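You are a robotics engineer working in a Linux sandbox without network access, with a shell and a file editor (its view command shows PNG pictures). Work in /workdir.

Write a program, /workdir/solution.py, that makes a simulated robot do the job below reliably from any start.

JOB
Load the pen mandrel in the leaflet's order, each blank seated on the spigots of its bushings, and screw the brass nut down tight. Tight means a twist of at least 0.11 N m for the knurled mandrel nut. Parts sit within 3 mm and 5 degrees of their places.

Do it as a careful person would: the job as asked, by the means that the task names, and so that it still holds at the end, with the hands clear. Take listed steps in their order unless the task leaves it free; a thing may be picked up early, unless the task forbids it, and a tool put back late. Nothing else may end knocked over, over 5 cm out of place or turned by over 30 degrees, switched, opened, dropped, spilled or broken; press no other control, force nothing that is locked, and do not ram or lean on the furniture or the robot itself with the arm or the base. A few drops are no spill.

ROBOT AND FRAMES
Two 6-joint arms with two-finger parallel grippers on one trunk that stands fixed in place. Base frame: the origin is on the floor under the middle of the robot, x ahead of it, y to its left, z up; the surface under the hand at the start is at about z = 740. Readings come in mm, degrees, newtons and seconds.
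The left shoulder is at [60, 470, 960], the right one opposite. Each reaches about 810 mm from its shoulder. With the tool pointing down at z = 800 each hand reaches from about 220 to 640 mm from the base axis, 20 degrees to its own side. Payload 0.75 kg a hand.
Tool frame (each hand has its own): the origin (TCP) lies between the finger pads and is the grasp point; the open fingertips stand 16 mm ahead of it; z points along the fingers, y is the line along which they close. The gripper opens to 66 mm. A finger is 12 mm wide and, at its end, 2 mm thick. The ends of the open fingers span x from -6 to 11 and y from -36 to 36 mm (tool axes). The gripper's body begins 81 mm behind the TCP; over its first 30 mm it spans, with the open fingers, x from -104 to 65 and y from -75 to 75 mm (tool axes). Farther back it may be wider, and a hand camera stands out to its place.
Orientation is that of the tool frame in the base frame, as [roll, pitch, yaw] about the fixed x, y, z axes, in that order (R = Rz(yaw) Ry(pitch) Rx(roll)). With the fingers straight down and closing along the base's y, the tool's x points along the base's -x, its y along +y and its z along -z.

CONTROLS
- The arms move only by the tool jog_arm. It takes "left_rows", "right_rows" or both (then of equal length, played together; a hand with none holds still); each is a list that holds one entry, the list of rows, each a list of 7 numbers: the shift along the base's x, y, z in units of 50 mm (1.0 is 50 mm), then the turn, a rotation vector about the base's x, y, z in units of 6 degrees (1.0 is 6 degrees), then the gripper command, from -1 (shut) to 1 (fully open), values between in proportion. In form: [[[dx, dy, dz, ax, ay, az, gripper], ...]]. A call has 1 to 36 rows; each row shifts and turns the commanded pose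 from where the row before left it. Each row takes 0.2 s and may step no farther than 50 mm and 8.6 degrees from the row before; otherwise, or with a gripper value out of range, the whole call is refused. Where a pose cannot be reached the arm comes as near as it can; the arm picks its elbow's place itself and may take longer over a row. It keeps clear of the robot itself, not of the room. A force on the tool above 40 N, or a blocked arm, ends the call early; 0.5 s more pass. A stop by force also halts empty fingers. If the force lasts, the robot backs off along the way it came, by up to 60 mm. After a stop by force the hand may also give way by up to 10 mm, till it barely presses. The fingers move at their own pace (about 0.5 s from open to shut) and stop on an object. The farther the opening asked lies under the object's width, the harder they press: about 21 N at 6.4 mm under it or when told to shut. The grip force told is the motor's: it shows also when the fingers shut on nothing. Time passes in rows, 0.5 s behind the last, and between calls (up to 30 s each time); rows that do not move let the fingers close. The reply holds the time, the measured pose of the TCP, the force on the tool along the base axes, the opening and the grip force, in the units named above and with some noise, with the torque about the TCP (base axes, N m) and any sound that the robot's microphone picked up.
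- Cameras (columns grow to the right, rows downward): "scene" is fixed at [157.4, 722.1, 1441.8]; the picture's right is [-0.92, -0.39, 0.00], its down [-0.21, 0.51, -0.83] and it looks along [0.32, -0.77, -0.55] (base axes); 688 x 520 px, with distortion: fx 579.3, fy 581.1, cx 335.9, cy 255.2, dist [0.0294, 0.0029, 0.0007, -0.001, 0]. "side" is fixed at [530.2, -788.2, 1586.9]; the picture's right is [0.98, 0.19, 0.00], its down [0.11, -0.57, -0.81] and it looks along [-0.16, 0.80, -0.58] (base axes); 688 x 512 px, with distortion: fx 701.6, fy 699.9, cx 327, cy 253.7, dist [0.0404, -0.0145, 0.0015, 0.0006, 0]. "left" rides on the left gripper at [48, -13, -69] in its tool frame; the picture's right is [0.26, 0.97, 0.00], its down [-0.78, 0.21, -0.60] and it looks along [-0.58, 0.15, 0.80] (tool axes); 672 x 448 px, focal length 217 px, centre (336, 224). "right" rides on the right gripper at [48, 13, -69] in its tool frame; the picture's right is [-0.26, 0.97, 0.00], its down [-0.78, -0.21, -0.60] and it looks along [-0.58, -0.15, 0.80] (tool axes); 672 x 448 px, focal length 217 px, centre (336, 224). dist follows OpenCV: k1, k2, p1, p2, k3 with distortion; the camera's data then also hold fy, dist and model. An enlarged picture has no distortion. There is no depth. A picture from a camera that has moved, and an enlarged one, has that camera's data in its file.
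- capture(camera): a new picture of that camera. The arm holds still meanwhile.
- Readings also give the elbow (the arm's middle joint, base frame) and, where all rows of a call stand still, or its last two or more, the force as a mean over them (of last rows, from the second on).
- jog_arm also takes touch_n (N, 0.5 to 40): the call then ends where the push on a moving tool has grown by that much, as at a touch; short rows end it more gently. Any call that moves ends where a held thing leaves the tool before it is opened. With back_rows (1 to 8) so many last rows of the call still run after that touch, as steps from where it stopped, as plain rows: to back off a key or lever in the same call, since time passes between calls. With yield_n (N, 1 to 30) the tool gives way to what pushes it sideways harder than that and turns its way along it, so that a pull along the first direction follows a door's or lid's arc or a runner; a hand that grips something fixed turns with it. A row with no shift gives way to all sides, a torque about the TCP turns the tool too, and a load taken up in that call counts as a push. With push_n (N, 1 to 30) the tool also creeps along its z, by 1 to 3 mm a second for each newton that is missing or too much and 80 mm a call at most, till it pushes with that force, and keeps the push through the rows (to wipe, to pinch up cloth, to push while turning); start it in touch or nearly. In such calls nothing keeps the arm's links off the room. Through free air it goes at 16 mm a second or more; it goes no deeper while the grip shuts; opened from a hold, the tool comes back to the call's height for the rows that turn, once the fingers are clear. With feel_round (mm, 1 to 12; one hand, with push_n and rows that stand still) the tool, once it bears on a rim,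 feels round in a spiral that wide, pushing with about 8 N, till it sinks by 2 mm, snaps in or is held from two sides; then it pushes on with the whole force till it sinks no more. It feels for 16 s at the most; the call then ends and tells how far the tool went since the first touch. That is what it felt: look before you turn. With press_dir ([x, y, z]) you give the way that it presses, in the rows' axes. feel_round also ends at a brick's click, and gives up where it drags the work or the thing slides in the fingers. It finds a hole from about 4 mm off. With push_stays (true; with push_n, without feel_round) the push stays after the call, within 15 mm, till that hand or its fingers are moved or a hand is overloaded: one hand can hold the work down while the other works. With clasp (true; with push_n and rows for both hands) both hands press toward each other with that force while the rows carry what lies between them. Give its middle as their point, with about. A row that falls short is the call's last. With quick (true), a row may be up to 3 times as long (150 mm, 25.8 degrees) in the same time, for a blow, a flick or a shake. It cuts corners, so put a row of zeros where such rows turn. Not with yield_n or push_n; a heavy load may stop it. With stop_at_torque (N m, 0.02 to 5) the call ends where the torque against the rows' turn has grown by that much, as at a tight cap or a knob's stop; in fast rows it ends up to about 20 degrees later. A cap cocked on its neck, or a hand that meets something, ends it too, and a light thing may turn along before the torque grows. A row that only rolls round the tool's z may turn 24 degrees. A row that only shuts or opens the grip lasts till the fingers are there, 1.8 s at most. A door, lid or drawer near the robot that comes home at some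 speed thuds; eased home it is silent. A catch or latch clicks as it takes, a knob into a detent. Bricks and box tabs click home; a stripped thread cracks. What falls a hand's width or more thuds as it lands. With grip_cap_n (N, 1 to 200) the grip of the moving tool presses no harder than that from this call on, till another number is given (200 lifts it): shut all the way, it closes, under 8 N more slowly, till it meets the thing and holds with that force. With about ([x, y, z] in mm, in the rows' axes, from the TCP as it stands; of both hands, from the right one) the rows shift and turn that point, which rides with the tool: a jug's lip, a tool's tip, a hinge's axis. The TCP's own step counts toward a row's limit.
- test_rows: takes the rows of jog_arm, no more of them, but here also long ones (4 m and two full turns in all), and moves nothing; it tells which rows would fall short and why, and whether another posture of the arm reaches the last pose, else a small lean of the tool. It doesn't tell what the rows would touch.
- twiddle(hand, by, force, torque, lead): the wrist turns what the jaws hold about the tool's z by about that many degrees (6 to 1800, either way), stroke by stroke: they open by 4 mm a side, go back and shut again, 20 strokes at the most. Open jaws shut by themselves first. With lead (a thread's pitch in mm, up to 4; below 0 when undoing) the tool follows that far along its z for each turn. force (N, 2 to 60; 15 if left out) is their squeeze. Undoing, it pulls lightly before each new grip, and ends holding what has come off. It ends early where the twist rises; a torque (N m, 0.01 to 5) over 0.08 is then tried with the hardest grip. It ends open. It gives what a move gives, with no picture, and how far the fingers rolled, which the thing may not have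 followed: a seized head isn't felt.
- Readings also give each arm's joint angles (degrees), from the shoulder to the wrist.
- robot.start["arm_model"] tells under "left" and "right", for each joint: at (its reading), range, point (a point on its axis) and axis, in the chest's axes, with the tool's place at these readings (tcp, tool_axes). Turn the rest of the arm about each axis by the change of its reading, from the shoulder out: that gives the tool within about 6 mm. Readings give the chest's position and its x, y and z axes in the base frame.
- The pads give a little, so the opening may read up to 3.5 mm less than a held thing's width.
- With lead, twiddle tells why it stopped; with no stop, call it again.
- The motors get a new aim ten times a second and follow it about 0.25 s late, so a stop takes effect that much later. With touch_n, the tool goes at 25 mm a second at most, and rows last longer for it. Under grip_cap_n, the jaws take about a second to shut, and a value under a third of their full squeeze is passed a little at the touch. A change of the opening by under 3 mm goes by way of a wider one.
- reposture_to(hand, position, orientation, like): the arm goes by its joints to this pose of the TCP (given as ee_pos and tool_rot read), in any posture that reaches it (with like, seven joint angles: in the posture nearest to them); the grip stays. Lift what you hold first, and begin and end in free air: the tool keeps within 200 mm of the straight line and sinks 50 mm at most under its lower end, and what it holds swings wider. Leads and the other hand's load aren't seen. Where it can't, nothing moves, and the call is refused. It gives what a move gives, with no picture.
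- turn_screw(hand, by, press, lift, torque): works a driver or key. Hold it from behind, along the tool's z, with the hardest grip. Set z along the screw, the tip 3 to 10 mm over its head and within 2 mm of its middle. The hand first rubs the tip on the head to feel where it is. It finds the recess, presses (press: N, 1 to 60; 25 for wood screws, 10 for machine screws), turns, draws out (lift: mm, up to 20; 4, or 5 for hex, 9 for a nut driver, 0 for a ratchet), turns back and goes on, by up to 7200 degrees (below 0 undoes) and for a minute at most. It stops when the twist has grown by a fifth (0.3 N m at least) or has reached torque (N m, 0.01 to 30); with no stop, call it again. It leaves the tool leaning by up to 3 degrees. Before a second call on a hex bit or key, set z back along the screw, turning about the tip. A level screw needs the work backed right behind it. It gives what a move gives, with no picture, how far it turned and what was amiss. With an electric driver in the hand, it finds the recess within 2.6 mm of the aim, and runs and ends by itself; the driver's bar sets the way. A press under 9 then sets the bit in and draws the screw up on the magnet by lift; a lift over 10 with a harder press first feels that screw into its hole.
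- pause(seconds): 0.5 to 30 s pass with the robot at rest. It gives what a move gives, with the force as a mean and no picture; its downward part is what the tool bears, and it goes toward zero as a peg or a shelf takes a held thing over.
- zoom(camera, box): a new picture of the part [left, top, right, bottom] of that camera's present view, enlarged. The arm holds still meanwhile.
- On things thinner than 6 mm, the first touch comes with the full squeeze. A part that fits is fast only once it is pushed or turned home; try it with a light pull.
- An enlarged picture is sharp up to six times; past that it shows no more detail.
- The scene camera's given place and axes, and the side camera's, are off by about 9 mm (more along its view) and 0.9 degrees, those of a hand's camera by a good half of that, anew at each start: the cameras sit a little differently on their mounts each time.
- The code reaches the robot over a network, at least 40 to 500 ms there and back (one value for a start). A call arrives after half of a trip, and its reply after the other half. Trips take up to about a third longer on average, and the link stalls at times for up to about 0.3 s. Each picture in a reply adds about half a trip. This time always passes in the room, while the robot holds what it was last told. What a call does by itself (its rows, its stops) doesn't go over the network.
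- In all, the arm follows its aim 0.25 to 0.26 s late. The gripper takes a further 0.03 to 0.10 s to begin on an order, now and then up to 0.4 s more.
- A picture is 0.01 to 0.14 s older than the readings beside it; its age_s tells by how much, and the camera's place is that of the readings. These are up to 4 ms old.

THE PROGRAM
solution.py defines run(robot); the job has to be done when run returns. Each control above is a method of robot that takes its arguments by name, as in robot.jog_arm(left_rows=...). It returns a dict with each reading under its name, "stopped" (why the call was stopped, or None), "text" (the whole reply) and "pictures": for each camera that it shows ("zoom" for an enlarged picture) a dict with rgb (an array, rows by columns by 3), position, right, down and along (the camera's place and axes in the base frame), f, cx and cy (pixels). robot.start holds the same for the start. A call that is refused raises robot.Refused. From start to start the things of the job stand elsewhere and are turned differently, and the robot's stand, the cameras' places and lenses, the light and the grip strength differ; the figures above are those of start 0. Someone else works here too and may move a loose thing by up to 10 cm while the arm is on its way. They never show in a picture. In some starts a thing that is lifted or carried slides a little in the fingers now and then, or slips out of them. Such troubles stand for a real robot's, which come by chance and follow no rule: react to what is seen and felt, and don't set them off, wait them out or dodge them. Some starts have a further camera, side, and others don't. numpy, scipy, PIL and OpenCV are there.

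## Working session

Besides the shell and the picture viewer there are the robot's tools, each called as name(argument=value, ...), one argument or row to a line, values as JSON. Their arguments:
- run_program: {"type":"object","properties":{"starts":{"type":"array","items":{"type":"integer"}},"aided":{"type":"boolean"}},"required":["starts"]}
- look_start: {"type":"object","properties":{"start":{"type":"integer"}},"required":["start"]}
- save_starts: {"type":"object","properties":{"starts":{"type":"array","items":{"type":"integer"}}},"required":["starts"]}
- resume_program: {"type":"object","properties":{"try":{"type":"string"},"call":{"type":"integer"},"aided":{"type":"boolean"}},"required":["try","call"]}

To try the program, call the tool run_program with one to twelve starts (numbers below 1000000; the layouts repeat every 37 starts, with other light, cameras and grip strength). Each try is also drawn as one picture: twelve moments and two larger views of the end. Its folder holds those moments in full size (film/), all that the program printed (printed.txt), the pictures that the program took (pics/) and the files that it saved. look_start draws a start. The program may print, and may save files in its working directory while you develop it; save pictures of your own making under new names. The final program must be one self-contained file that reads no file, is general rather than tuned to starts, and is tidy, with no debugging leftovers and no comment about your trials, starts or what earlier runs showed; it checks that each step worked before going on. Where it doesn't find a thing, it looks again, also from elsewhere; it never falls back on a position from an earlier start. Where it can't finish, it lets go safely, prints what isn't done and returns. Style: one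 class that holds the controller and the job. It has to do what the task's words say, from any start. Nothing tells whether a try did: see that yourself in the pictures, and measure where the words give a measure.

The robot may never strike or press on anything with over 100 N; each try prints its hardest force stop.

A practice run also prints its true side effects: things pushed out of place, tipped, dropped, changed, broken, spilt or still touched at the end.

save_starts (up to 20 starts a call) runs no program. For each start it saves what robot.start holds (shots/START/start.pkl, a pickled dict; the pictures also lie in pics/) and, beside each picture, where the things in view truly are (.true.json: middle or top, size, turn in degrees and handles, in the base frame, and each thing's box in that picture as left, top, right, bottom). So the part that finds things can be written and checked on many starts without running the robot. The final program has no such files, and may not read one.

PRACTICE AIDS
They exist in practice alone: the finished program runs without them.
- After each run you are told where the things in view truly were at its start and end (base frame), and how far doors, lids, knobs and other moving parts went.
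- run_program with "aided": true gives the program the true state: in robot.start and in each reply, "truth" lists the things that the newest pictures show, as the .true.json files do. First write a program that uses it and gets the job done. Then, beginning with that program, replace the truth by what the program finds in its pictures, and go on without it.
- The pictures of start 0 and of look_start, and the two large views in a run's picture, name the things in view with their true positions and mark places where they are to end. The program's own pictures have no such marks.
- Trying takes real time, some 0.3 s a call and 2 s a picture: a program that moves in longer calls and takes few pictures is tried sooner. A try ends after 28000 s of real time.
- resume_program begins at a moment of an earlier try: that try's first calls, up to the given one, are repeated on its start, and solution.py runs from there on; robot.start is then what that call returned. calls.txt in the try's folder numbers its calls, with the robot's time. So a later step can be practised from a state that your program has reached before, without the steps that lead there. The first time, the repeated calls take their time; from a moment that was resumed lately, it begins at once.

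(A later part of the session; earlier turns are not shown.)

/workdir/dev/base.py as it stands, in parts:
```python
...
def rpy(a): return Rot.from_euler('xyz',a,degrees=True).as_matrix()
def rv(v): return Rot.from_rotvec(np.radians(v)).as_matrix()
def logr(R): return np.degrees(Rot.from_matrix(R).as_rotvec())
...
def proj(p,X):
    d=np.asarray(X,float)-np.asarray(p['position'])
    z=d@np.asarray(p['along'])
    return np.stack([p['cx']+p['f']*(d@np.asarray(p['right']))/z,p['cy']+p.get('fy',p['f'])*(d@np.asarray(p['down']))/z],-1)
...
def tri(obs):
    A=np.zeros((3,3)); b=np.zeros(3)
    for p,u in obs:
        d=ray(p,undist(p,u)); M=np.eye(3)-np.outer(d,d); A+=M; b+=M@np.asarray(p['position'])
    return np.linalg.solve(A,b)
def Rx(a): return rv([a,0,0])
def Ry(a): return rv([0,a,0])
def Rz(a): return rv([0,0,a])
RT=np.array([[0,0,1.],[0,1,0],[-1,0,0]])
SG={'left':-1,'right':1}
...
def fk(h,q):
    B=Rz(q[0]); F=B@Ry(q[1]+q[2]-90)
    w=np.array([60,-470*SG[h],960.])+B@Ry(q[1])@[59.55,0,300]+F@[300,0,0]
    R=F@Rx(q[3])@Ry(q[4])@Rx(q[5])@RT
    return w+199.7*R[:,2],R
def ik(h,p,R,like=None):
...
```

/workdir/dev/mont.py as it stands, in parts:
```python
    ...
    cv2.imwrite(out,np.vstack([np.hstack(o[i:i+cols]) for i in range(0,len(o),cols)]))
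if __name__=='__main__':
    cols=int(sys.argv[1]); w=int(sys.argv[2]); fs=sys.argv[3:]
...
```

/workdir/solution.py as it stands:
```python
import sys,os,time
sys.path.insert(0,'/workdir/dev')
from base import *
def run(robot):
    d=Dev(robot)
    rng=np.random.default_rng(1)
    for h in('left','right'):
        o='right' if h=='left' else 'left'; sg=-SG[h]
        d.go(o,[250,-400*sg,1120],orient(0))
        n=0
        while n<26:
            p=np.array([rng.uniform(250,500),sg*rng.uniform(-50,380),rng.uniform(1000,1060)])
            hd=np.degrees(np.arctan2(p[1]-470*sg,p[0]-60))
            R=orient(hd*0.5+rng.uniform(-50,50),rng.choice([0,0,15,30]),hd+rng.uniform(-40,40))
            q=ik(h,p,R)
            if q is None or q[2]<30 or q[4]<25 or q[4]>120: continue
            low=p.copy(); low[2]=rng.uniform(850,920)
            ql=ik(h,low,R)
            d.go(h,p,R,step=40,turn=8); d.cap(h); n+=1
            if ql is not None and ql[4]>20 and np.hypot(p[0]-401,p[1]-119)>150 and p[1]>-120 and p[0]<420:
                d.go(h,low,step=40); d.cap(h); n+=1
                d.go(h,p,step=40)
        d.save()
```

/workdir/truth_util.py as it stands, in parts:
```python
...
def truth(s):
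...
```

```bash
cd /workdir; cat > dev/ba.py <<'E'
import sys; sys.path.insert(0,'/workdir/dev')
from base import *
import glob,json
from scipy.optimize import least_squares
from scipy.sparse import lil_matrix
def load(run):
    log=pickle.load(open(run+'/log.pkl','rb'))
    fs=sorted(f for f in glob.glob(run+'/pics/*.png') if '/000_' not in f)
    V=[];last=None;k=0
    for l in log:
        if l[0]=='capture':
            h=l[1]['camera']; p=dict(l[2]['pictures'][h]); p['h']=h; p['file']=fs[k]; k+=1
            p['tcp']=np.array(last[h+'_ee_pos']); p['R']=rpy(last[h+'_tool_rot']); p['q']=ik(h,p['tcp'],p['R']); p['cmd']=l[3][h]
            p['C']=np.stack([p['right'],p['down'],p['along']],1); U,_,W=np.linalg.svd(p['C']); p['C']=U@W
            V.append(p)
        elif 'left_ee_pos' in l[2]: last=l[2]
    return V
def tracks(V):
    sift=cv2.SIFT_create(900,contrastThreshold=0.015)
    for v in V:
        g=cv2.imread(v['file'],0); g2=cv2.resize(g,None,fx=2,fy=2,interpolation=cv2.INTER_CUBIC)
        m=np.full(g2.shape,255,np.uint8); m[cv2.dilate((cv2.blur(g2,(9,9))<35).astype(np.uint8),np.ones((11,11)))>0]=0
        k,d=sift.detectAndCompute(g2,m); v['u']=(np.array([x.pt for x in k])+0.5)/2-0.125; v['d']=d
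        v['n']=np.c_[(v['u']-[336,224])/v['f'],np.ones(len(k))]
    par={}
    def find(a):
        while par.setdefault(a,a)!=a: a=par[a]
        return a
    bf=cv2.BFMatcher()
    for i in range(len(V)):
        for j in range(i):
            a,b=V[i],V[j]
            M=[m for m,n in bf.knnMatch(a['d'],b['d'],k=2) if m.distance<0.7*n.distance]
            if len(M)<15: continue
            ia=np.array([m.queryIdx for m in M]); ib=np.array([m.trainIdx for m in M])
            ra=a['n'][ia]@a['C'].T; rb=b['n'][ib]@b['C'].T; t=np.array(b['position'])-a['position']
            ra/=np.linalg.norm(ra,axis=1)[:,None]; rb/=np.linalg.norm(rb,axis=1)[:,None]
            nn=np.cross(t,ra); nn/=np.linalg.norm(nn,axis=1)[:,None]
            ok=np.abs((nn*rb).sum(1))<0.14
            if ok.sum()<12: continue
            ia,ib=ia[ok],ib[ok]
            E,inl=cv2.findEssentialMat(a['n'][ia,:2],b['n'][ib,:2],np.eye(3),cv2.RANSAC,0.999,0.7/217)
            if inl is None or inl.sum()<12: continue
            for x,y in zip(ia[inl[:,0]>0],ib[inl[:,0]>0]): par[find((i,x))]=find((j,y))
    G={}
    for a in list(par): G.setdefault(find(a),[]).append(a)
    T=[g for g in G.values() if len(g)>=4 and len({a[0] for a in g})==len(g)]
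    return T
if __name__=='__main__':
    run=sys.argv[1]; V=load(run); T=tracks(V); print(len(V),len(T),sum(map(len,T)))
    for v in V: v.pop('d')
    pickle.dump((V,T),open(run+'/tracks.pkl','wb'))
E
(python3 dev/ba.py runs/006_start12 &  python3 dev/ba.py runs/006_start49; wait)
cat > dev/ba2.py <<'E'
import sys; sys.path.insert(0,'/workdir/dev')
from base import *
import scipy.sparse as sp, scipy.sparse.linalg as sl
def skew(v): 
    S=np.zeros(v.shape[:-1]+(3,3)); S[...,0,1]=-v[...,2];S[...,0,2]=v[...,1];S[...,1,2]=-v[...,0]; return S-S.swapaxes(-1,-2)
def solve(run):
    V,T=pickle.load(open(run+'/tracks.pkl','rb'))
    X=[];obs=[]
    for g in T:
        x=tri([(V[i],V[i]['u'][k]) for i,k in g])
        e=[np.linalg.norm(proj(V[i],x)-V[i]['u'][k]) for i,k in g]
        if max(e)<40 and 700<x[2]<1100 and 100<x[0]<900 and min(np.linalg.norm(x-V[i]['position']) for i,k in g)>130:
            obs+=[(i,len(X),*V[i]['n'][k,:2]) for i,k in g]; X.append(x)
    X=np.array(X); obs=np.array(obs); ci=obs[:,0].astype(int); pi=obs[:,1].astype(int); n=obs[:,2:]
    C=np.array([v['C'] for v in V]); P=np.array([v['position'] for v in V]); C0=C.copy(); P0=P.copy(); X0=X.copy(); N=len(V)
    for it in range(40):
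        d=X[pi]-P[ci]; c=np.einsum('nji,nj->ni',C[ci],d); r=(c[:,:2]/c[:,2:]-n)*217
        J=np.zeros((len(c),2,3)); J[:,0,0]=J[:,1,1]=1/c[:,2]; J[:,:,2]=-c[:,:2]/c[:,2:]**2; J=217*J@C[ci].swapaxes(1,2)
        e=np.linalg.norm(r,axis=1); s=max(0.4,10*0.8**it); w=1/np.sqrt(1+(e/s)**2)/0.3
        B=np.concatenate([-J,J@skew(d),J],2)*w[:,None,None]
        cols=np.concatenate([ci[:,None]*6+np.arange(6),6*N+pi[:,None]*3+np.arange(3)],1)
        A=sp.csr_matrix((B.ravel(),(np.repeat(np.arange(2*len(c)),9),np.repeat(cols,2,0).ravel())),shape=(2*len(c),6*N+3*len(X)))
        pw=np.r_[np.tile([1/6.]*3+[1/0.08]*3,N),np.full(3*len(X),1/300)]
        pr=np.r_[np.c_[P-P0,Rot.from_matrix(C@C0.swapaxes(1,2)).as_rotvec()].ravel(),(X-X0).ravel()]
        dx=-sl.spsolve((A.T@A+sp.diags(pw**2)).tocsc(),A.T@(r*w[:,None]).ravel()+pw**2*pr)
        dc=dx[:6*N].reshape(N,6); P+=dc[:,:3]; C=Rot.from_rotvec(dc[:,3:]).as_matrix()@C; X+=dx[6*N:].reshape(-1,3)
    print('median px',np.median(e),'inl',(e<1).mean(),len(X))
    for i,v in enumerate(V): v['Ct']=C[i]; v['Pt']=P[i]; v['cnt']=int(((ci==i)&(e<1)).sum())
    pickle.dump((V,X,obs,e),open(run+'/ba.pkl','wb'))
    return V,X
if __name__=='__main__':
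    V,X=solve(sys.argv[1])
    for v in V[::2]:
        print(v['h'][0],v['cnt'],v['q'].round(0),'dpos',(v['Pt']-v['position']).round(1),'rot world',logr(v['Ct']@v['C'].T).round(1),'tool',(v['R'].T@logr(v['Ct']@v['C'].T)).round(1))
E
python3 dev/ba2.py runs/006_start12;python3 dev/ba2.py runs/006_start49
```

```text
52 983 7265
52 989 7583
median px 0.17019942272035454 inl 0.9593333333333334 811
l 99 [-20.  -4. 104.   0.  79. -54.] dpos [2.5 1.2 0.7] rot world [-1.7 -0.1  2.9] tool [ 1.4  0.9 -2.9]
l 79 [-44.   9.  90.  -0.  81. -48.] dpos [ 0.8 -0.6  0.5] rot world [-1.5  0.6  2.9] tool [ 1.5  0.7 -2.9]
l 101 [-37.  -2. 119.  -1.  62. -17.] dpos [-0.4 -2.4  0.1] rot world [-1.6  0.7  3.4] tool [ 1.7  0.1 -3.4]
l 126 [-18.  -6. 107. -25.  61. -36.] dpos [2.4 2.  2.8] rot world [-2.3  0.8  2.6] tool [ 1.7  0.3 -3.1]
l 83 [-34.  19.  72.  -8.  76. -40.] dpos [1.  0.5 1.7] rot world [-2.   1.   2.6] tool [ 1.7  0.5 -2.9]
l 111 [-19.  14.  78.  -1.  89.  13.] dpos [-1.3 -1.3 -0.1] rot world [-2.   0.5  2.8] tool [ 2.  -0.7 -2.7]
l 100 [-55.  -4.  98.   2.  72. -20.] dpos [-3.2 -1.4 -0.4] rot world [-1.7  1.5  2.6] tool [ 1.5  0.1 -3. ]
l 74 [-19.  10. 107.  -0.  62. -48.] dpos [ 2.6  1.  -0.3] rot world [-1.7 -0.3  3.3] tool [ 1.6  0.5 -3.3]
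l 73 [-28.  -9. 138. -14.  38. -34.] dpos [3.  0.  0.8] rot world [-1.8  0.6  3.4] tool [ 1.3  0.1 -3.7]
l 98 [-48.  -6. 104.  -0.  82. -46.] dpos [-0.1 -1.5 -0. ] rot world [-1.5  0.8  2.8] tool [ 1.5  0.7 -2.8]
l 94 [-25.   5.  92. -18.  59.  13.] dpos [-2.3 -0.   2.1] rot world [-2.4  1.4  2.3] tool [ 1.5 -0.7 -3.3]
l 114 [-59.   3.  95.   2.  67. -46.] dpos [-1.  -1.3  0.1] rot world [-1.5  1.4  2.6] tool [ 1.2  0.5 -3. ]
l 114 [-56.  22.  69.  -0.  90. -35.] dpos [-0.6 -1.7  0.3] rot world [-1.4  1.   2.6] tool [ 1.6  0.5 -2.6]
r 141 [54. 37. 45.  1. 99. 27.] dpos [0.1 0.3 0.3] rot world [-0.6  0.2 -1.2] tool [0.4 0.4 1.2]
r 108 [ 58.  22.  67. -10.  65.  42.] dpos [0.1 0.1 0.4] rot world [-0.   0.4 -1.1] tool [0.4 0.2 1.1]
r 110 [ 29.  31.  49.   1. 101.  13.] dpos [-0.1  0.4  0.2] rot world [-0.3  0.5 -1.2] tool [0.2 0.5 1.2]
r 129 [46. 12. 86.  1. 82. 23.] dpos [ 0.7  0.9 -0.7] rot world [-0.4  0.  -1. ] tool [0.3 0.1 1. ]
r 190 [ 30. -11. 106.   1.  86. -16.] dpos [-0.6  0.8 -0.3] rot world [-0.5  0.3 -1.1] tool [0.1 0.6 1.1]
r 122 [ 43.   4.  97. -21.  58.   4.] dpos [-1.   0.7 -0.5] rot world [-0.   0.2 -1.3] tool [0.3 0.6 1.1]
r 121 [ 37.   1. 104.   2.  47. -28.] dpos [-1.2  0.1 -0.6] rot world [-0.4  0.5 -1.1] tool [0.2 0.8 1. ]
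r 65 [ 19.  -6. 112.  -9.  44.  54.] dpos [ 1.8 -0.7  1. ] rot world [ 0.1  0.6 -0.8] tool [0.6 0.4 0.8]
r 67 [48. 29. 80.  7. 56. 42.] dpos [ 0.9  0.9 -0.6] rot world [-0.4  0.4 -0.8] tool [0.4 0.3 0.8]
r 178 [ 39.  40.  40.   1. 102. -23.] dpos [-1.4  0.8 -0.1] rot world [-0.6  0.2 -1.3] tool [0.1 0.6 1.3]
r 114 [21. -0. 95. -7. 73. -6.] dpos [-0.7  0.3 -0.2] rot world [-0.3  0.4 -1.2] tool [0.3 0.6 1.1]
r 147 [59. 20. 67.  1. 93. 24.] dpos [-0.3 -0.  -0.5] rot world [-0.6  0.1 -1.1] tool [0.4 0.4 1.1]
r 140 [ 18. -11. 109.  -1.  68. -24.] dpos [-0.8  0.6 -0.2] rot world [-0.3  0.5 -1.1] tool [0.1 0.7 1. ]
median px 0.16890738536815575 inl 0.9560967528164347 843
l 139 [-20.  -3. 103.   0.  80. -54.] dpos [ 3.9 -6.1  2.3] rot world [-2.7  0.2  1.5] tool [ 2.1  1.7 -1.5]
l 123 [-44.  10.  89.   0.  81. -48.] dpos [-1.3 -2.9  5. ] rot world [-2.4  0.7  1.6] tool [ 2.3  0.9 -1.6]
l 116 [-37.  -1. 119.  -0.  62. -17.] dpos [-1.4 -1.5  0.3] rot world [-2.5  0.4  2.1] tool [ 2.4 -0.5 -2.1]
l 183 [-18.  -6. 107. -24.  61. -37.] dpos [0.3 1.1 3.8] rot world [-3.1  0.8  1.3] tool [ 2.5  1.3 -2.2]
l 119 [-33.  19.  73.  -8.  76. -40.] dpos [-2.7 -0.5  5.8] rot world [-2.9  0.9  1.3] tool [ 2.6  0.9 -1.8]
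l 161 [-19.  14.  78.  -1.  88.  13.] dpos [-0.2  2.4  0.7] rot world [-2.9  0.4  1.4] tool [ 2.7 -1.3 -1.4]
l 121 [-55.  -4.  98.   2.  72. -20.] dpos [-5.4  5.6  0.9] rot world [-2.5  1.2  1.4] tool [ 2.3 -0.5 -2. ]
l 96 [-19.  10. 107.   0.  62. -48.] dpos [ 3.9 -8.2  2.1] rot world [-2.6  0.1  2. ] tool [ 2.2  1.4 -2.1]
l 104 [-28.  -9. 139. -12.  38. -36.] dpos [ 0.7 -3.5  1.2] rot world [-2.7  0.6  2.2] tool [ 2.2  0.7 -2.6]
l 140 [-49.  -6. 104.   0.  82. -47.] dpos [-2.2 -0.7  3.5] rot world [-2.4  0.7  1.5] tool [ 2.4  0.7 -1.5]
l 130 [-25.   5.  92. -18.  59.  12.] dpos [-3.4  6.2 -1. ] rot world [-3.3  1.2  1.2] tool [ 2.5 -1.1 -2.4]
l 132 [-59.   3.  95.   3.  67. -47.] dpos [-5.4  3.   3.4] rot world [-2.3  1.2  1.4] tool [ 2.2  0.4 -1.9]
l 146 [-56.  22.  69.  -0.  89. -35.] dpos [-3.2  1.   5.9] rot world [-2.2  0.9  1.3] tool [ 2.4  0.  -1.2]
r 102 [53. 37. 45.  1. 99. 27.] dpos [ 2.4 -0.  -5.6] rot world [-1.8 -0.3 -1.8] tool [1.8 0.5 1.8]
r 100 [ 58.  21.  67. -10.  64.  42.] dpos [ 5.1  1.4 -3.6] rot world [-1.4  0.1 -1.9] tool [2.  0.2 1.1]
r 91 [ 29.  30.  50.   1. 101.  13.] dpos [ 0.1 -0.5 -2.3] rot world [-1.7 -0.1 -1.8] tool [1.7 0.3 1.8]
r 99 [46. 12. 86.  1. 82. 23.] dpos [ 2.1  0.5 -3.3] rot world [-1.8 -0.3 -1.6] tool [1.7 0.3 1.6]
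r 141 [ 30. -11. 106.   1.  86. -17.] dpos [-2.2  1.1  0.4] rot world [-1.7 -0.2 -1.6] tool [1.3 1.  1.7]
r 100 [ 43.   3.  98. -21.  58.   4.] dpos [ 1.2 -0.3 -1.1] rot world [-1.3 -0.  -1.7] tool [1.4 1.3 0.9]
r 98 [ 36.   1. 104.   3.  47. -29.] dpos [-1.  -0.  -0.9] rot world [-1.3  0.2 -1.5] tool [0.9 1.5 0.9]
r 49 [ 20.  -6. 112.  -9.  44.  54.] dpos [ 3.9 -2.4  1.6] rot world [-1.4  0.1 -1.6] tool [ 1.8 -1.   0.7]
r 35 [48. 28. 82.  7. 56. 41.] dpos [ 4.5 -0.9 -5.9] rot world [-1.8 -0.2 -1.5] tool [ 2.  -0.4  1.2]
r 109 [ 39.  39.  42.   2. 100. -23.] dpos [-1.8 -1.4 -2.5] rot world [-1.7 -0.2 -1.8] tool [1.  1.4 1.8]
r 100 [21. -0. 95. -6. 73. -6.] dpos [-1.  -0.2  0.6] rot world [-1.5 -0.2 -1.9] tool [1.7 0.7 1.5]
r 117 [59. 20. 67.  1. 93. 23.] dpos [ 1.5  1.2 -5.2] rot world [-1.8 -0.4 -1.7] tool [1.6 0.7 1.7]
r 113 [ 18. -11. 109.  -1.  69. -24.] dpos [-1.5  0.4  1.8] rot world [-1.5  0.1 -1.7] tool [1.3 1.3 1.3]
```

```bash
cd /workdir; cat > dev/fitkin.py <<'E'
import sys; sys.path.insert(0,'/workdir/dev')
from base import *
from scipy.optimize import least_squares
def grav(h,q):
    # lever arms of rough link masses about each joint axis
    B=Rz(q[0]); F=B@Ry(q[1]+q[2]-90); s=np.array([60,-470*SG[h],960.]); e=s+B@Ry(q[1])@[59.55,0,300]; w=e+F@[300,0,0]
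    F2=F@Rx(q[3]); F3=F2@Ry(q[4]); R=F3@Rx(q[5])@RT
    pts=[(s+e)/2,e+F@[150,0,0],w+R@[-10,0,70]]; m=[0.8,0.9,0.9]
    ax=[(s,B[:,1],0),(e,B[:,1],1),(w,F[:,0],2),(w,F2[:,1],2),(w,F3[:,0],2)]
    return np.array([0]+[sum(m[k]*np.cross(pts[k]-o,[0,0,-9.8e-3])@a for k in range(k0,3)) for o,a,k0 in ax])
def fit(run,use,verbose=True):
    V,X,obs,e=pickle.load(open(run+'/ba.pkl','rb')); V=[v for v in V if v['cnt']>40]
    for v in V:
        v['g']=grav(v['h'],v['q']); v['qc']=ik(v['h'],*v['cmd']); v['m']=v['R'].T@(v['position']-v['tcp']); v['M']=v['R'].T@v['C']
    def res(x,pr=True):
        G=rv(x[:3]); out=[]
        for v in V:
            a=x[7:37] if v['h']=='left' else x[37:]
            q=v['q']+a[:6]*('off' in use)+a[12:18]*v['g']*('grav' in use)+a[18:24]*np.tanh(v['g']/0.05)*('play' in use)+a[24:30]*(v['qc']-v['q'])*('fric' in use)
            p,R=fk(v['h'],q)
            P=p+R@(v['m']+a[6:9]); C=R@rv(a[9:12])@v['M']
            Pt=G@(v['Pt']-[380,0,900])*(1+x[6]/100)+[380,0,900]+x[3:6]
            out.append(np.r_[(P-Pt)/0.5,logr(C@(G@v['Ct']).T)/0.1])
        out=np.array(out)
        return np.r_[out.ravel(),x/5] if pr else out*([0.5]*3+[0.1]*3)
    x=least_squares(res,np.zeros(67),max_nfev=8).x; r=res(x,False)
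    print(use,'rms',np.sqrt((r**2).mean(0)))
    if verbose:
        print(' gauge',x[:7])
        for a in (x[7:37],x[37:]): print(' off',a[:6],'cam',a[6:12],'\n   grav',a[12:18],'play',a[18:24],'fric',a[24:])
for run in sys.argv[1:]:
    fit(run,[],True); fit(run,['off'],True); fit(run,['off','grav','play','fric'])
E
python3 dev/fitkin.py runs/006_start12 > a.txt & python3 dev/fitkin.py runs/006_start49 > b.txt; wait; cat a.txt b.txt
```

```text
[] rms [0.85 0.74 0.95 0.24 0.24 0.27]
 gauge [ 0.29 -0.03  0.02  0.63 -0.34  2.92 -0.44]
 off [-0.  0. -0.  0.  0.  0.] cam [-1.83 -3.66 -3.48  1.34  0.19 -3.08] 
   grav [ 0.  0. -0. -0. -0.  0.] play [-0.  0.  0. -0. -0.  0.] fric [-0. -0.  0. -0.  0.  0.]
 off [ 0.  0.  0.  0.  0. -0.] cam [-0.81 -0.04 -0.71  0.11  0.27  1.02] 
   grav [0. 0. 0. 0. 0. 0.] play [0. 0. 0. 0. 0. 0.] fric [0. 0. 0. 0. 0. 0.]
['off'] rms [0.42 0.33 0.47 0.08 0.11 0.08]
 gauge [-0.04  0.15 -0.06  0.45 -1.88  4.87 -0.32]
 off [ 0.45 -0.09 -0.16 -1.52  0.29 -2.77] cam [-1.56 -0.83 -2.06  0.56 -0.24  0.65] 
   grav [ 0. -0. -0.  0.  0.  0.] play [-0.  0.  0.  0. -0.  0.] fric [0. 0. 0. 0. 0. 0.]
 off [-0.09 -0.11 -0.42 -0.33  1.01  0.33] cam [-1.5   0.49 -1.03 -0.08  0.18  0.76] 
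   grav [0. 0. 0. 0. 0. 0.] play [0. 0. 0. 0. 0. 0.] fric [0. 0. 0. 0. 0. 0.]
['off', 'grav', 'play', 'fric'] rms [0.39 0.31 0.45 0.07 0.09 0.06]
 gauge [-0.02  0.13 -0.08  0.37 -1.97  5.45 -0.35]
 off [ 0.43 -0.06 -0.12 -1.52 -0.15 -2.36] cam [-1.54 -1.07 -1.99  0.32 -0.03  0.2 ] 
   grav [ 0.   -0.01  0.   -0.46 -0.14  0.03] play [ 0.   -0.06 -0.12 -0.02  0.3  -0.09] fric [-0.09 -0.08 -0.12 -0.21 -0.18 -0.15]
 off [-0.09 -0.09  0.15 -0.47  0.99  0.24] cam [-1.38  0.72 -0.71 -0.05  0.29  0.89] 
   grav [-0.   -0.   -0.19  0.07  0.64  0.94] play [ 0.   -0.09  0.15 -0.01 -0.1  -0.06] fric [-0.04 -0.02 -0.04 -0.16 -0.02 -0.08]
[] rms [0.89 0.73 1.01 0.23 0.23 0.26]
 gauge [ 1.56  0.01  0.79 -3.79  6.04  4.89 -0.53]
 off [-0.  0.  0. -0. -0.  0.] cam [  7.2   -3.47 -13.42   0.96   0.24  -2.51] 
   grav [ 0.  0.  0. -0.  0. -0.] play [ 0.  0.  0. -0.  0.  0.] fric [ 0.  0. -0. -0. -0.  0.]
 off [-0. -0.  0. -0. -0.  0.] cam [-0.97  1.82  4.1   0.24 -0.07  0.86] 
   grav [0. 0. 0. 0. 0. 0.] play [0. 0. 0. 0. 0. 0.] fric [0. 0. 0. 0. 0. 0.]
['off'] rms [0.45 0.33 0.52 0.07 0.1  0.05]
 gauge [ 1.22  0.19  0.73 -4.18  4.96  6.92 -0.45]
 off [ 0.51 -0.19 -0.07 -1.5   0.28  0.21] cam [  6.94  -3.17 -11.72   0.19  -0.19  -1.77] 
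   grav [ 0. -0. -0. -0. -0. -0.] play [ 0.  0. -0. -0. -0.  0.] fric [-0.  0. -0.  0. -0. -0.]
 off [ 0.   -0.09 -0.43 -0.35  1.   -0.4 ] cam [-2.2   2.96  3.64  0.05 -0.15  1.37] 
   grav [0. 0. 0. 0. 0. 0.] play [0. 0. 0. 0. 0. 0.] fric [0. 0. 0. 0. 0. 0.]
['off', 'grav', 'play', 'fric'] rms [0.37 0.29 0.52 0.06 0.08 0.04]
 gauge [ 1.22  0.2   0.72 -4.32  4.79  7.66 -0.48]
 off [ 0.49 -0.09  0.05 -1.53  0.21  0.05] cam [  7.31  -2.91 -11.93   0.09  -0.01  -1.63] 
   grav [-0.   -0.   -0.07  0.22  0.11  0.3 ] play [-0.   -0.09  0.05 -0.1  -0.02  0.02] fric [-0.   -0.05 -0.07 -0.11 -0.06 -0.04]
 off [-0.02 -0.03  0.16 -0.49  1.37 -0.3 ] cam [-1.97  3.06  3.78  0.16 -0.04  1.29] 
   grav [ 0.   -0.01 -0.21  0.09  0.77  0.3 ] play [ 0.   -0.03  0.16 -0.03 -0.54  0.06] fric [-0.05 -0.06 -0.09 -0.19 -0.07 -0.11]
```

```bash
cd /workdir
mkdir -p src; cat > src/00_head.py <<'E'
"""Loads the pen mandrel in the leaflet's order and screws the brass nut down tight."""
from types import SimpleNamespace as Record

import cv2
import numpy as np
from scipy import ndimage, optimize
from scipy.spatial.transform import Rotation

HANDS = ("left", "right")
SIDE = {"left": 1, "right": -1}
OTHER = {"left": "right", "right": "left"}
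X, Y, Z = np.eye(3)
TABLE = 740.0

# The arm: upper arm with its offset, forearm, wrist to TCP, TCP to fingertips (mm).
UPPER, FOREARM, HAND, TIPS = np.array([59.55, 0.0, 300.0]), 300.0, 199.7, 16.0
TOOL_AXES = np.array([[0.0, 0, 1], [0, 1, 0], [-1, 0, 0]])
JOINT_RANGE = np.array([[-170, 170], [-98, 66], [22, 170], [-170, 170], [-100, 121], [-170, 170]])
FULL_OPEN = 66.0
CRUISE = 1020.0


def turn(vector):
    """The matrix of a rotation vector given in degrees."""
    return cv2.Rodrigues(np.radians(np.asarray(vector, float)))[0]


def turn_of(matrix):
    """The rotation vector of a matrix, in degrees."""
    return np.degrees(Rotation.from_matrix(matrix).as_rotvec())


def unit(vectors):
    return vectors / np.maximum(np.linalg.norm(vectors, axis=-1, keepdims=True), 1e-9)


def norm(vectors):
    return np.linalg.norm(vectors, axis=-1)


def level(heading):
    """The level unit vector with this heading."""
    return np.array([np.cos(np.radians(heading)), np.sin(np.radians(heading)), 0.0])


def heading_of(vector):
    return np.degrees(np.arctan2(vector[1], vector[0]))


def attitude(heading, lean=0.0):
    """Tool axes with the fingers leaning from straight down toward the heading, the camera behind them."""
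    return turn(Z * heading) @ turn(Y * (90 - lean)) @ TOOL_AXES


class MandrelLoader:
    """The controller of both arms and the job."""

E
cat > src/10_arm.py <<'E'
    # ---------------------------------------------------------------- kinematics

    @staticmethod
    def shoulder(hand):
        return np.array([60.0, 470.0 * SIDE[hand], 960.0])

    def forward(self, hand, joints):
        """Place and axes of the tool for six joint angles (counted alike for both arms)."""
        base = turn(Z * joints[0])
        forearm = base @ turn(Y * (joints[1] + joints[2] - 90))
        wrist = self.shoulder(hand) + base @ turn(Y * joints[1]) @ UPPER + FOREARM * forearm[:, 0]
        axes = forearm @ turn(X * joints[3]) @ turn(Y * joints[4]) @ turn(X * joints[5]) @ TOOL_AXES
        return wrist + HAND * axes[:, 2], axes

    def inverse(self, hand, place, axes, like):
        """The joint angles of a pose with the wrist nearest to those given, or None out of reach."""
        wrist = place - HAND * axes[:, 2] - self.shoulder(hand)
        upper, bend = norm(UPPER), np.arctan2(UPPER[0], UPPER[2])
        cosine = (wrist @ wrist - upper ** 2 - FOREARM ** 2) / (2 * upper * FOREARM)
        if abs(cosine) > 1:
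            return None
        elbow = np.arccos(cosine)
        lift = np.arctan2(norm(wrist[:2]), wrist[2]) - np.arctan2(FOREARM * np.sin(elbow), upper + FOREARM * cosine)
        arm = np.array([heading_of(wrist), np.degrees(lift - bend), np.degrees(elbow + bend)])
        m = (turn(Z * arm[0]) @ turn(Y * (arm[1] + arm[2] - 90))).T @ axes @ TOOL_AXES.T
        first = np.degrees([np.arctan2(m[1, 0], -m[2, 0]), np.arccos(np.clip(m[0, 0], -1, 1)),
                            np.arctan2(m[0, 1], m[0, 2])])
        options = np.array([first, first * [1, -1, 1] + [180, 0, 180]])
        change = (options - like[3:] + 180) % 360 - 180
        return np.r_[arm, like[3:] + change[np.argmin(np.abs(change).sum(1))]]

    def read_joints(self, hand):
        joints = np.delete(self.reading[hand + "_joint angles"], 2)
        return joints * [-SIDE[hand], 1, 1, -SIDE[hand], 1, -SIDE[hand]]

    def read_pose(self, hand):
        axes = Rotation.from_euler("xyz", self.reading[hand + "_tool_rot"], degrees=True).as_matrix()
        return np.array(self.reading[hand + "_ee_pos"]), axes

    def corrected(self, hand, joints, place, axes, offsets):
        """Where a frame that is read to ride on the hand truly is, given the joints' offsets."""
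        read_place, read_axes = self.forward(hand, joints)
        true_place, true_axes = self.forward(hand, joints + offsets)
        change = true_axes @ read_axes.T
        return true_place + change @ (place - read_place), change @ axes

    def pose(self, hand):
        """The true place and axes of the tool."""
        return self.corrected(hand, self.read_joints(hand), *self.read_pose(hand), self.errors[hand][:6])

    def joints(self, hand):
        """The true joint angles."""
        rough = self.read_joints(hand) + self.errors[hand][:6]
        fine = self.inverse(hand, *self.pose(hand), rough)
        return rough if fine is None or np.abs(fine - rough).max() > 0.5 else fine

E
cat > src/20_move.py <<'E'
    # ---------------------------------------------------------------- moving

    def call(self, name, **arguments):
        reply = getattr(self.robot, name)(**arguments)
        if "left_ee_pos" in reply:
            self.reading = reply
        return reply

    def play(self, hand, path, pace=1.0, rest=0, **options):
        """Commands a path of true joint angles. Returns why it ended early, or None."""
        rows = []
        for goal in path:
            start = self.aim[hand]
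            (p0, r0), (p1, r1) = (self.forward(hand, q - self.errors[hand][:6]) for q in (start, goal))
            count = max(norm(p1 - p0) / 40, norm(turn_of(r1 @ r0.T)) / 7.5, np.abs(goal - start).max() / 9) / pace
            for share in np.linspace(0, 1, int(count) + 2)[1:]:
                p1, r1 = self.forward(hand, start + share * (goal - start) - self.errors[hand][:6])
                rows.append([*((p1 - p0) / 50), *(turn_of(r1 @ r0.T) / 6)])
                p0, r0 = p1, r1
            self.aim[hand] = goal
        rows += [[0.0] * 6] * rest
        grip = float(np.clip(2 * self.opening[hand] / FULL_OPEN - 1, -1, 1))
        for first in range(0, len(rows), 36):
            batch = [[*map(float, row), grip] for row in rows[first:first + 36]]
            reply = self.call("jog_arm", **{hand + "_rows": [batch]}, **options)
            why = reply["stopped"] or ("out of reach" if "out of reach" in reply["text"] else None)
            if why:
                self.aim[hand] = self.joints(hand)
                return why
        return None

    def line(self, hand, place, axes, start=None):
        """Joint angles along the straight way to a pose, or None if part of it is out of reach."""
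        joints = self.aim[hand] if start is None else start
        p0, r0 = self.forward(hand, joints)
        swing = turn_of(axes @ r0.T)
        path = []
        for share in np.linspace(0, 1, int(max(norm(place - p0) / 20, norm(swing) / 7)) + 2)[1:]:
            joints = self.inverse(hand, p0 + share * (place - p0), turn(share * swing) @ r0, joints)
            if joints is None:
                return None
            path.append(joints)
        return path

    def set_opening(self, hand, width, **options):
        self.opening[hand] = width
        self.play(hand, [], rest=1, **options)
        return self.reading[hand + "_width"]

E
cat > src/30_calib.py <<'E'
    # ---------------------------------------------------------------- cameras

    def view_of(self, hand, picture):
        """A hand camera's picture with its true place and axes."""
        left, _, right = np.linalg.svd(np.stack([picture["right"], picture["down"], picture["along"]], 1))
        view = Record(hand=hand, rgb=np.asarray(picture["rgb"]), f=picture["f"], joints=self.read_joints(hand),
                      centre=np.array([picture["cx"], picture["cy"]]) - 0.5, tool=self.read_pose(hand)[1],
                      read=(np.array(picture["position"], float), left @ right), width=self.reading[hand + "_width"])
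        view.place, view.axes = self.camera_pose(view, self.errors[hand])
        return view

    def camera_pose(self, view, errors):
        place, axes = view.read
        return self.corrected(view.hand, view.joints, place + view.tool @ errors[6:9],
                              turn(view.tool @ errors[9:]) @ axes, errors[:6])

    def capture(self, hand):
        return self.view_of(hand, self.call("capture", camera=hand)["pictures"][hand])

    @staticmethod
    def project(view, points):
        local = (points - view.place) @ view.axes
        return view.centre + view.f * local[..., :2] / np.maximum(local[..., 2:], 1.0)

    @staticmethod
    def rays(view, pixels):
        flat = (np.asarray(pixels, float) - view.centre) / view.f
        return unit(np.concatenate([flat, np.ones_like(flat[..., :1])], -1)) @ view.axes.T

    # ---------------------------------------------------------------- self-calibration

    def match_features(self, views):
        """Pairs of rays (in camera axes) that show the same feature in two views."""
        sift, features, pairs = cv2.SIFT_create(700, contrastThreshold=0.012, enable_precise_upscale=True), [], []
        for view in views:
            grey = cv2.cvtColor(view.rgb, cv2.COLOR_RGB2GRAY)
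            grey = np.clip(grey * (200 / np.percentile(grey, 97)), 0, 255).astype(np.uint8)
            away_from_fingers = cv2.erode((cv2.blur(grey, (5, 5)) > 45).astype(np.uint8), np.ones((5, 5)))
            points, codes = sift.detectAndCompute(grey, away_from_fingers)
            features.append((self.rays(view, [point.pt for point in points]), unit(np.sqrt(codes))))
        for i, first in enumerate(views):
            for j, second in enumerate(views[:i]):
                (a, codes_a), (b, codes_b) = features[i], features[j]
                likeness = codes_a @ codes_b.T
                likeness[np.abs(unit(np.cross(second.place - first.place, a)) @ b.T) > 0.16] = 0
                best = likeness.argmax(1)
                top = -np.partition(-likeness, 1, axis=1)[:, :2]
                good = (1 - top[:, 0] < 0.55 * (1 - top[:, 1])) & (likeness.argmax(0)[best] == np.arange(len(a)))
                a, b = a[good] @ first.axes, b[best[good]] @ second.axes
                if len(a) < 15 or norm(second.place - first.place) < 30:
                    continue
                _, fits = cv2.findEssentialMat(a[:, :2] / a[:, 2:], b[:, :2] / b[:, 2:], np.eye(3),
                                               cv2.RANSAC, 0.99, 0.004)
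                if fits is not None and fits.sum() >= 12:
                    fits = fits[:, 0] > 0
                    pairs.append(np.c_[np.tile([i, j], (fits.sum(), 1)), a[fits], b[fits]][:60])
        return np.concatenate(pairs)

    def calibrate(self, views):
        """Finds the joints' offsets and the cameras' mounts that make the rays to shared features meet."""
        pairs = self.match_features(views)
        i, j = pairs[:, :2].astype(int).T
        spread = np.tile([0.5, 0.4, 0.5, 1.5, 1.5, 2.0, 6, 6, 8, 0.6, 0.6, 0.6], 2)

        def misses(errors):
            poses = [self.camera_pose(v, errors[:12] if v.hand == "left" else errors[12:]) for v in views]
            places, axes = (np.array(column) for column in zip(*poses))
            a, b = np.einsum("nij,nj->ni", axes[i], pairs[:, 2:5]), np.einsum("nij,nj->ni", axes[j], pairs[:, 5:])
            base = unit(places[j] - places[i])
            return (np.cross(a, b) * base).sum(1) / np.hypot(norm(np.cross(a, base)), norm(np.cross(b, base)))

        errors = np.zeros(24)
        for scale in (0.03, 0.015, 0.008, 0.004, 0.002, 0.0015, 0.0015):
            miss = misses(errors)
            slopes = np.stack([misses(errors + step) - miss for step in np.eye(24) * 0.01], 1) / 0.01
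            weighted = slopes.T / (scale ** 2 + miss ** 2) / 20
            errors -= np.linalg.solve(weighted @ slopes + np.diag(spread ** -2), weighted @ miss + errors / spread ** 2)
        for hand, found in zip(HANDS, errors.reshape(2, 12)):
            self.aim[hand] = self.aim[hand] + found[:6] - self.errors[hand][:6]
            self.errors[hand] = found
        for view in views:
            view.place, view.axes = self.camera_pose(view, self.errors[view.hand])
        return np.degrees(np.median(np.abs(misses(errors))))

E
cat > src/05_init.py <<'E'
    def __init__(self, robot):
        self.robot = robot
        self.reading = robot.start
        self.errors = {hand: np.zeros(12) for hand in HANDS}
        self.aim = {hand: self.joints(hand) for hand in HANDS}
        self.opening = {hand: FULL_OPEN for hand in HANDS}

E
cat > build.py <<'E'
import glob
open('/workdir/sol.py','w').write(''.join(open(f).read() for f in sorted(glob.glob('/workdir/src/*.py'))))
E
python3 build.py; cat > dev/t_cal.py <<'E'
import sys,time; sys.path[:0]=['/workdir','/workdir/dev']
from sol import *
import pickle,glob
np.set_printoptions(precision=2,suppress=True,linewidth=200)
run=sys.argv[1]
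log=pickle.load(open(run+'/log.pkl','rb'))
fs=sorted(f for f in glob.glob(run+'/pics/*.png') if '/000_' not in f)
def mk():
    m=MandrelLoader(Record(start=log[0][2])); V=[];k=0
    for l in log:
        if l[0]=='capture':
            h=l[1]['camera']; p=dict(l[2]['pictures'][h]); p['rgb']=cv2.imread(fs[k])[...,::-1].copy(); k+=1; V.append(m.view_of(h,p))
        else: m.reading=l[2]
    return m,V
for sub in (slice(0,None,1),slice(0,None,3),slice(1,None,3),slice(2,None,3)):
    m,V=mk(); t=time.time(); r=m.calibrate(V[sub]); print(r,time.time()-t); print(m.errors['left']); print(m.errors['right'])
    if sub.step==1: pickle.dump(m.errors,open(run+'/errors.pkl','wb')); ref=m.errors
    else:
        D=np.array([np.r_[m.camera_pose(v,m.errors[v.hand])[0]-m.camera_pose(v,ref[v.hand])[0],turn_of(m.camera_pose(v,m.errors[v.hand])[1]@m.camera_pose(v,ref[v.hand])[1].T)] for v in V]); print('  mean',D.mean(0),'sd',D.std(0))
E
export OMP_NUM_THREADS=1; python3 dev/t_cal.py runs/006_start12 > a.txt & python3 dev/t_cal.py runs/006_start49 > b.txt; wait; cat a.txt b.txt
```

```text
0.06536429907849096 41.65277123451233
[ 0.52  0.05 -0.29 -1.53  0.4  -2.03 -0.75 -1.2  -2.85  0.57 -0.33 -0.15]
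[-0.    0.13 -0.52 -0.39  0.87  1.02 -1.12  0.73 -1.93 -0.09  0.13  0.11]
0.044604007943673446 5.8352508544921875
[ 0.48 -0.14 -0.38 -1.58  0.49 -2.04 -0.78 -1.04 -3.15  0.45 -0.24 -0.16]
[-0.02  0.12 -0.62 -0.31  0.98  1.03 -0.36  0.57 -3.04  0.04  0.14  0.07]
  mean [-0.56 -0.24  1.77 -0.04 -0.03 -0.01] sd [0.28 0.35 0.27 0.03 0.05 0.03]
0.0471663207768791 4.1511101722717285
[ 0.45 -0.05 -0.15 -1.53  0.38 -1.9  -0.88 -1.47 -3.08  0.63 -0.33 -0.16]
[-0.06 -0.01 -0.33 -0.35  0.94  1.1  -0.16  2.12 -2.12 -0.05 -0.05  0.06]
  mean [-1.32 -0.13  0.22 -0.01 -0.03 -0.14] sd [0.67 0.44 0.34 0.06 0.04 0.05]
0.06382903540446608 4.0611255168914795
[ 0.41  0.07  0.25 -1.69 -0.05 -2.35 -1.03 -2.11 -2.86  0.43 -0.28 -0.17]
[-0.14  0.2  -0.19 -0.31  0.51  0.87 -0.76  1.19 -2.63 -0.23  0.33  0.11]
  mean [-0.45 -0.94 -2.04  0.04  0.28  0.16] sd [0.7  0.63 0.56 0.08 0.07 0.14]
0.0512065332217009 30.373401403427124
[  0.62  -0.05  -0.1   -1.5    0.25  -1.28   8.09  -1.4  -11.7    0.25  -0.23  -0.34]
[ 0.02  0.17 -0.47 -0.4   0.84  0.84 -1.82  3.1   2.76  0.1  -0.17  0.16]
0.03740948360003562 5.796050548553467
[  0.56  -0.04  -0.    -1.52   0.15  -1.54   8.63  -1.49 -12.     0.16  -0.2   -0.15]
[ 0.    0.1  -0.32 -0.35  0.68  0.81 -0.49  2.44  3.5   0.12 -0.15  0.03]
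  mean [-0.73 -0.83 -0.7   0.04 -0.    0.08] sd [0.34 0.49 0.54 0.03 0.06 0.05]
0.04037331935686381 4.442752361297607
[  0.49  -0.16  -0.05  -1.45   0.26  -1.48   7.6   -1.32 -12.1    0.29  -0.18  -0.14]
[ 0.1   0.02 -0.56 -0.41  1.14  1.02 -0.74  2.35  4.06  0.11 -0.36  0.06]
  mean [-0.79 -0.64  0.45  0.02 -0.06 -0.08] sd [0.56 0.49 0.46 0.06 0.06 0.07]
0.04992861103127772 4.917518854141235
[ 0.32 -0.14  0.05 -1.32 -0.03 -1.6   7.52 -0.79 -9.57  0.22 -0.19 -0.15]
[-0.01  0.11 -0.27 -0.46  0.66  0.96 -1.59  3.07  3.19 -0.03 -0.14  0.13]
  mean [-0.19 -0.7  -1.75  0.06 -0.1  -0.14] sd [0.31 0.54 0.71 0.06 0.13 0.07]
```

```bash
cd /workdir; cat > dev/fric.py <<'E'
import sys; sys.path.insert(0,'/workdir/dev')
from base import *
for run in sys.argv[1:]:
  log=pickle.load(open(run+'/log.pkl','rb'))
  for h in('left','right'):
    D=[];prev=None
    for l in log:
        if l[0]=='jog_arm' and h+'_rows' in l[1]:
            r=l[2]; q=ik(h,np.array(r[h+'_ee_pos']),rpy(r[h+'_tool_rot'])); c=ik(h,*l[3][h]); row=np.array(l[1][h+'_rows'][0][-1])
            cp=ik(h,l[3][h][0]-row[:3]*50,rv(-row[3:6]*6)@l[3][h][1])
            D.append((c-q,c-cp))
    D=np.array(D); print(run,h)
    for j in range(6):
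        a=D[D[:,1,j]>0.7,0,j]; b=D[D[:,1,j]<-0.7,0,j]
        print('  j',j,'pos %.2f sd %.2f n%d  neg %.2f sd %.2f n%d'%(a.mean(),a.std(),len(a),b.mean(),b.std(),len(b)))
E
python3 dev/fric.py runs/006_start12 runs/006_start49; python3 -c "
import sys; sys.path.insert(0,'/workdir/dev')
from base import *
log=pickle.load(open('runs/004_start12/log.pkl','rb')); h='left'
for l in log[:32]:
    r=l[2]; q=ik(h,np.array(r[h+'_ee_pos']),rpy(r[h+'_tool_rot'])); c=ik(h,*l[3][h]); print(c[[0,1,2,4]],q[[0,1,2,4]],(c-q))
"
```

```text
runs/006_start12 left
  j 0 pos -0.27 sd 0.38 n10  neg -0.46 sd 0.31 n9
  j 1 pos 0.77 sd 0.52 n16  neg -0.26 sd 0.27 n14
  j 2 pos -0.34 sd 0.47 n15  neg -1.13 sd 0.72 n17
  j 3 pos 0.73 sd 0.54 n6  neg 0.16 sd 0.50 n6
  j 4 pos 0.35 sd 0.56 n16  neg -0.09 sd 0.39 n13
  j 5 pos -0.26 sd 0.49 n11  neg -0.73 sd 0.48 n10
runs/006_start12 right
  j 0 pos 0.54 sd 0.36 n11  neg 0.43 sd 0.34 n10
  j 1 pos 0.82 sd 0.51 n17  neg -0.19 sd 0.46 n9
  j 2 pos 0.51 sd 0.91 n14  neg -1.09 sd 1.08 n15
  j 3 pos -0.85 sd 0.62 n9  neg -1.66 sd 0.67 n5
  j 4 pos -0.48 sd 0.99 n17  neg -0.76 sd 0.72 n10
  j 5 pos 1.25 sd 0.82 n9  neg 0.28 sd 0.52 n13
runs/006_start49 left
  j 0 pos 0.12 sd 0.28 n10  neg -0.51 sd 0.41 n9
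  j 1 pos 0.70 sd 0.47 n16  neg -0.57 sd 0.38 n14
  j 2 pos -0.01 sd 0.53 n15  neg -0.86 sd 0.49 n17
  j 3 pos 0.52 sd 0.65 n6  neg -0.47 sd 0.51 n6
  j 4 pos 0.33 sd 0.45 n16  neg -0.27 sd 0.44 n13
  j 5 pos 0.15 sd 0.65 n11  neg -0.58 sd 0.62 n11
runs/006_start49 right
  j 0 pos 0.73 sd 0.31 n11  neg 0.62 sd 0.35 n10
  j 1 pos 1.05 sd 0.50 n17  neg 0.01 sd 0.56 n9
  j 2 pos 0.11 sd 1.06 n14  neg -1.43 sd 0.91 n15
  j 3 pos -1.17 sd 0.59 n9  neg -1.79 sd 0.67 n5
  j 4 pos -0.25 sd 0.84 n17  neg -0.73 sd 1.01 n10
  j 5 pos 1.38 sd 0.83 n9  neg 0.62 sd 0.71 n13
[-46.91  12.92  80.78  86.29] [-46.88  12.67  81.65  86.37] [-0.03  0.26 -0.86  0.53 -0.07  0.24]
[-46.91  12.92  80.78  86.29] [-46.86  12.65  81.65  86.28] [-0.05  0.27 -0.86  0.52  0.01  0.12]
[-46.91  12.92  80.78  86.29] [-46.86  12.68  81.61  86.29] [-0.05  0.24 -0.82  0.52  0.    0.12]
[-46.81  13.06  80.59  86.35] [-46.79  12.79  81.44  86.26] [-0.02  0.27 -0.85  0.52  0.09  0.15]
[-46.71  13.19  80.4   86.41] [-46.79  12.81  81.38  86.29] [ 0.08  0.38 -0.98  0.52  0.12  0.24]
[-46.61  13.33  80.2   86.47] [-46.68  12.82  81.19  86.47] [ 0.06  0.51 -0.99  0.52  0.    0.23]
[-46.52  13.47  80.    86.53] [-46.48  13.1   80.8   86.58] [-0.04  0.37 -0.8   0.52 -0.06  0.13]
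[-46.32  13.75  79.61  86.65] [-46.33  13.36  80.39  86.73] [ 0.01  0.39 -0.79  0.51 -0.09  0.18]
[-46.13  14.03  79.21  86.77] [-46.34  13.54  80.11  86.83] [ 0.21  0.48 -0.91  0.51 -0.06  0.38]
[-46.23  13.89  79.41  86.71] [-46.32  13.5   80.17  86.71] [ 0.09  0.39 -0.77  0.51 -0.01  0.26]
[-46.32  13.75  79.61  86.65] [-46.32  13.5   80.17  86.71] [-0.    0.25 -0.57  0.51 -0.07  0.17]
[-46.42  13.61  79.81  86.59] [-46.29  13.51  80.15  86.62] [-0.13  0.09 -0.35  0.61 -0.03  0.04]
[-46.52  13.47  80.    86.53] [-46.29  13.54  80.12  86.82] [-0.22 -0.07 -0.12  0.81 -0.29 -0.07]
[-46.71  13.19  80.4   86.41] [-46.28  13.58  80.49  86.81] [-0.43 -0.38 -0.09  0.82 -0.4  -0.28]
[-46.91  12.92  80.78  86.29] [-46.27  13.49  80.75  86.74] [-0.64 -0.57  0.03  0.83 -0.44 -0.49]
[-47.11  12.65  81.17  86.18] [-46.27  13.54  80.96  86.78] [-0.83 -0.89  0.21  0.84 -0.6  -0.58]
[-47.31  12.38  81.55  86.07] [-46.5   13.12  81.53  86.53] [-0.81 -0.74  0.02  0.84 -0.46 -0.56]
[-47.21  12.23  81.75  86.01] [-46.53  13.14  81.52  86.51] [-0.69 -0.9   0.23  0.84 -0.5  -0.44]
[-47.12  12.09  81.96  85.95] [-46.55  13.11  81.7   86.46] [-0.57 -1.02  0.26  0.84 -0.51 -0.33]
[-47.03  11.94  82.16  85.89] [-46.59  12.88  81.98  86.41] [-0.44 -0.94  0.18  0.84 -0.51 -0.19]
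[-46.93  11.8   82.36  85.84] [-46.56  12.85  82.18  86.24] [-0.37 -1.05  0.19  0.84 -0.41 -0.13]
[-46.75  11.51  82.77  85.72] [-46.55  12.48  82.57  86.22] [-0.2  -0.97  0.19  0.84 -0.5  -0.05]
[-46.56  11.23  83.17  85.61] [-46.49  12.26  82.92  86.  ] [-0.07 -1.03  0.24  0.83 -0.39 -0.03]
[-46.65  11.37  82.97  85.67] [-46.47  12.19  82.9   86.09] [-0.18 -0.82  0.07  0.83 -0.42 -0.14]
[-46.75  11.51  82.77  85.72] [-46.46  12.16  82.94  86.17] [-0.29 -0.65 -0.18  0.84 -0.45 -0.24]
[-46.84  11.66  82.57  85.78] [-46.46  12.16  82.91  86.21] [-0.38 -0.5  -0.34  0.84 -0.43 -0.34]
[-46.93  11.8   82.36  85.84] [-46.47  12.17  82.87  86.23] [-0.47 -0.37 -0.51  0.84 -0.4  -0.42]
[-47.12  12.09  81.96  85.95] [-46.5   12.17  82.66  86.24] [-0.62 -0.08 -0.7   0.84 -0.29 -0.38]
[-47.31  12.38  81.55  86.07] [-46.65  12.09  82.42  86.16] [-0.65  0.29 -0.87  0.83 -0.09 -0.41]
[-47.49  12.67  81.14  86.19] [-46.72  12.44  81.7   86.53] [-0.77  0.23 -0.56  0.83 -0.34 -0.52]
[-47.67  12.97  80.72  86.31] [-46.83  12.6   81.6   86.48] [-0.84  0.37 -0.88  0.83 -0.16 -0.59]
[-47.67  12.95  80.55  86.5 ] [-46.89  12.69  81.37  86.71] [-0.78  0.27 -0.82  0.83 -0.21 -0.53]
```

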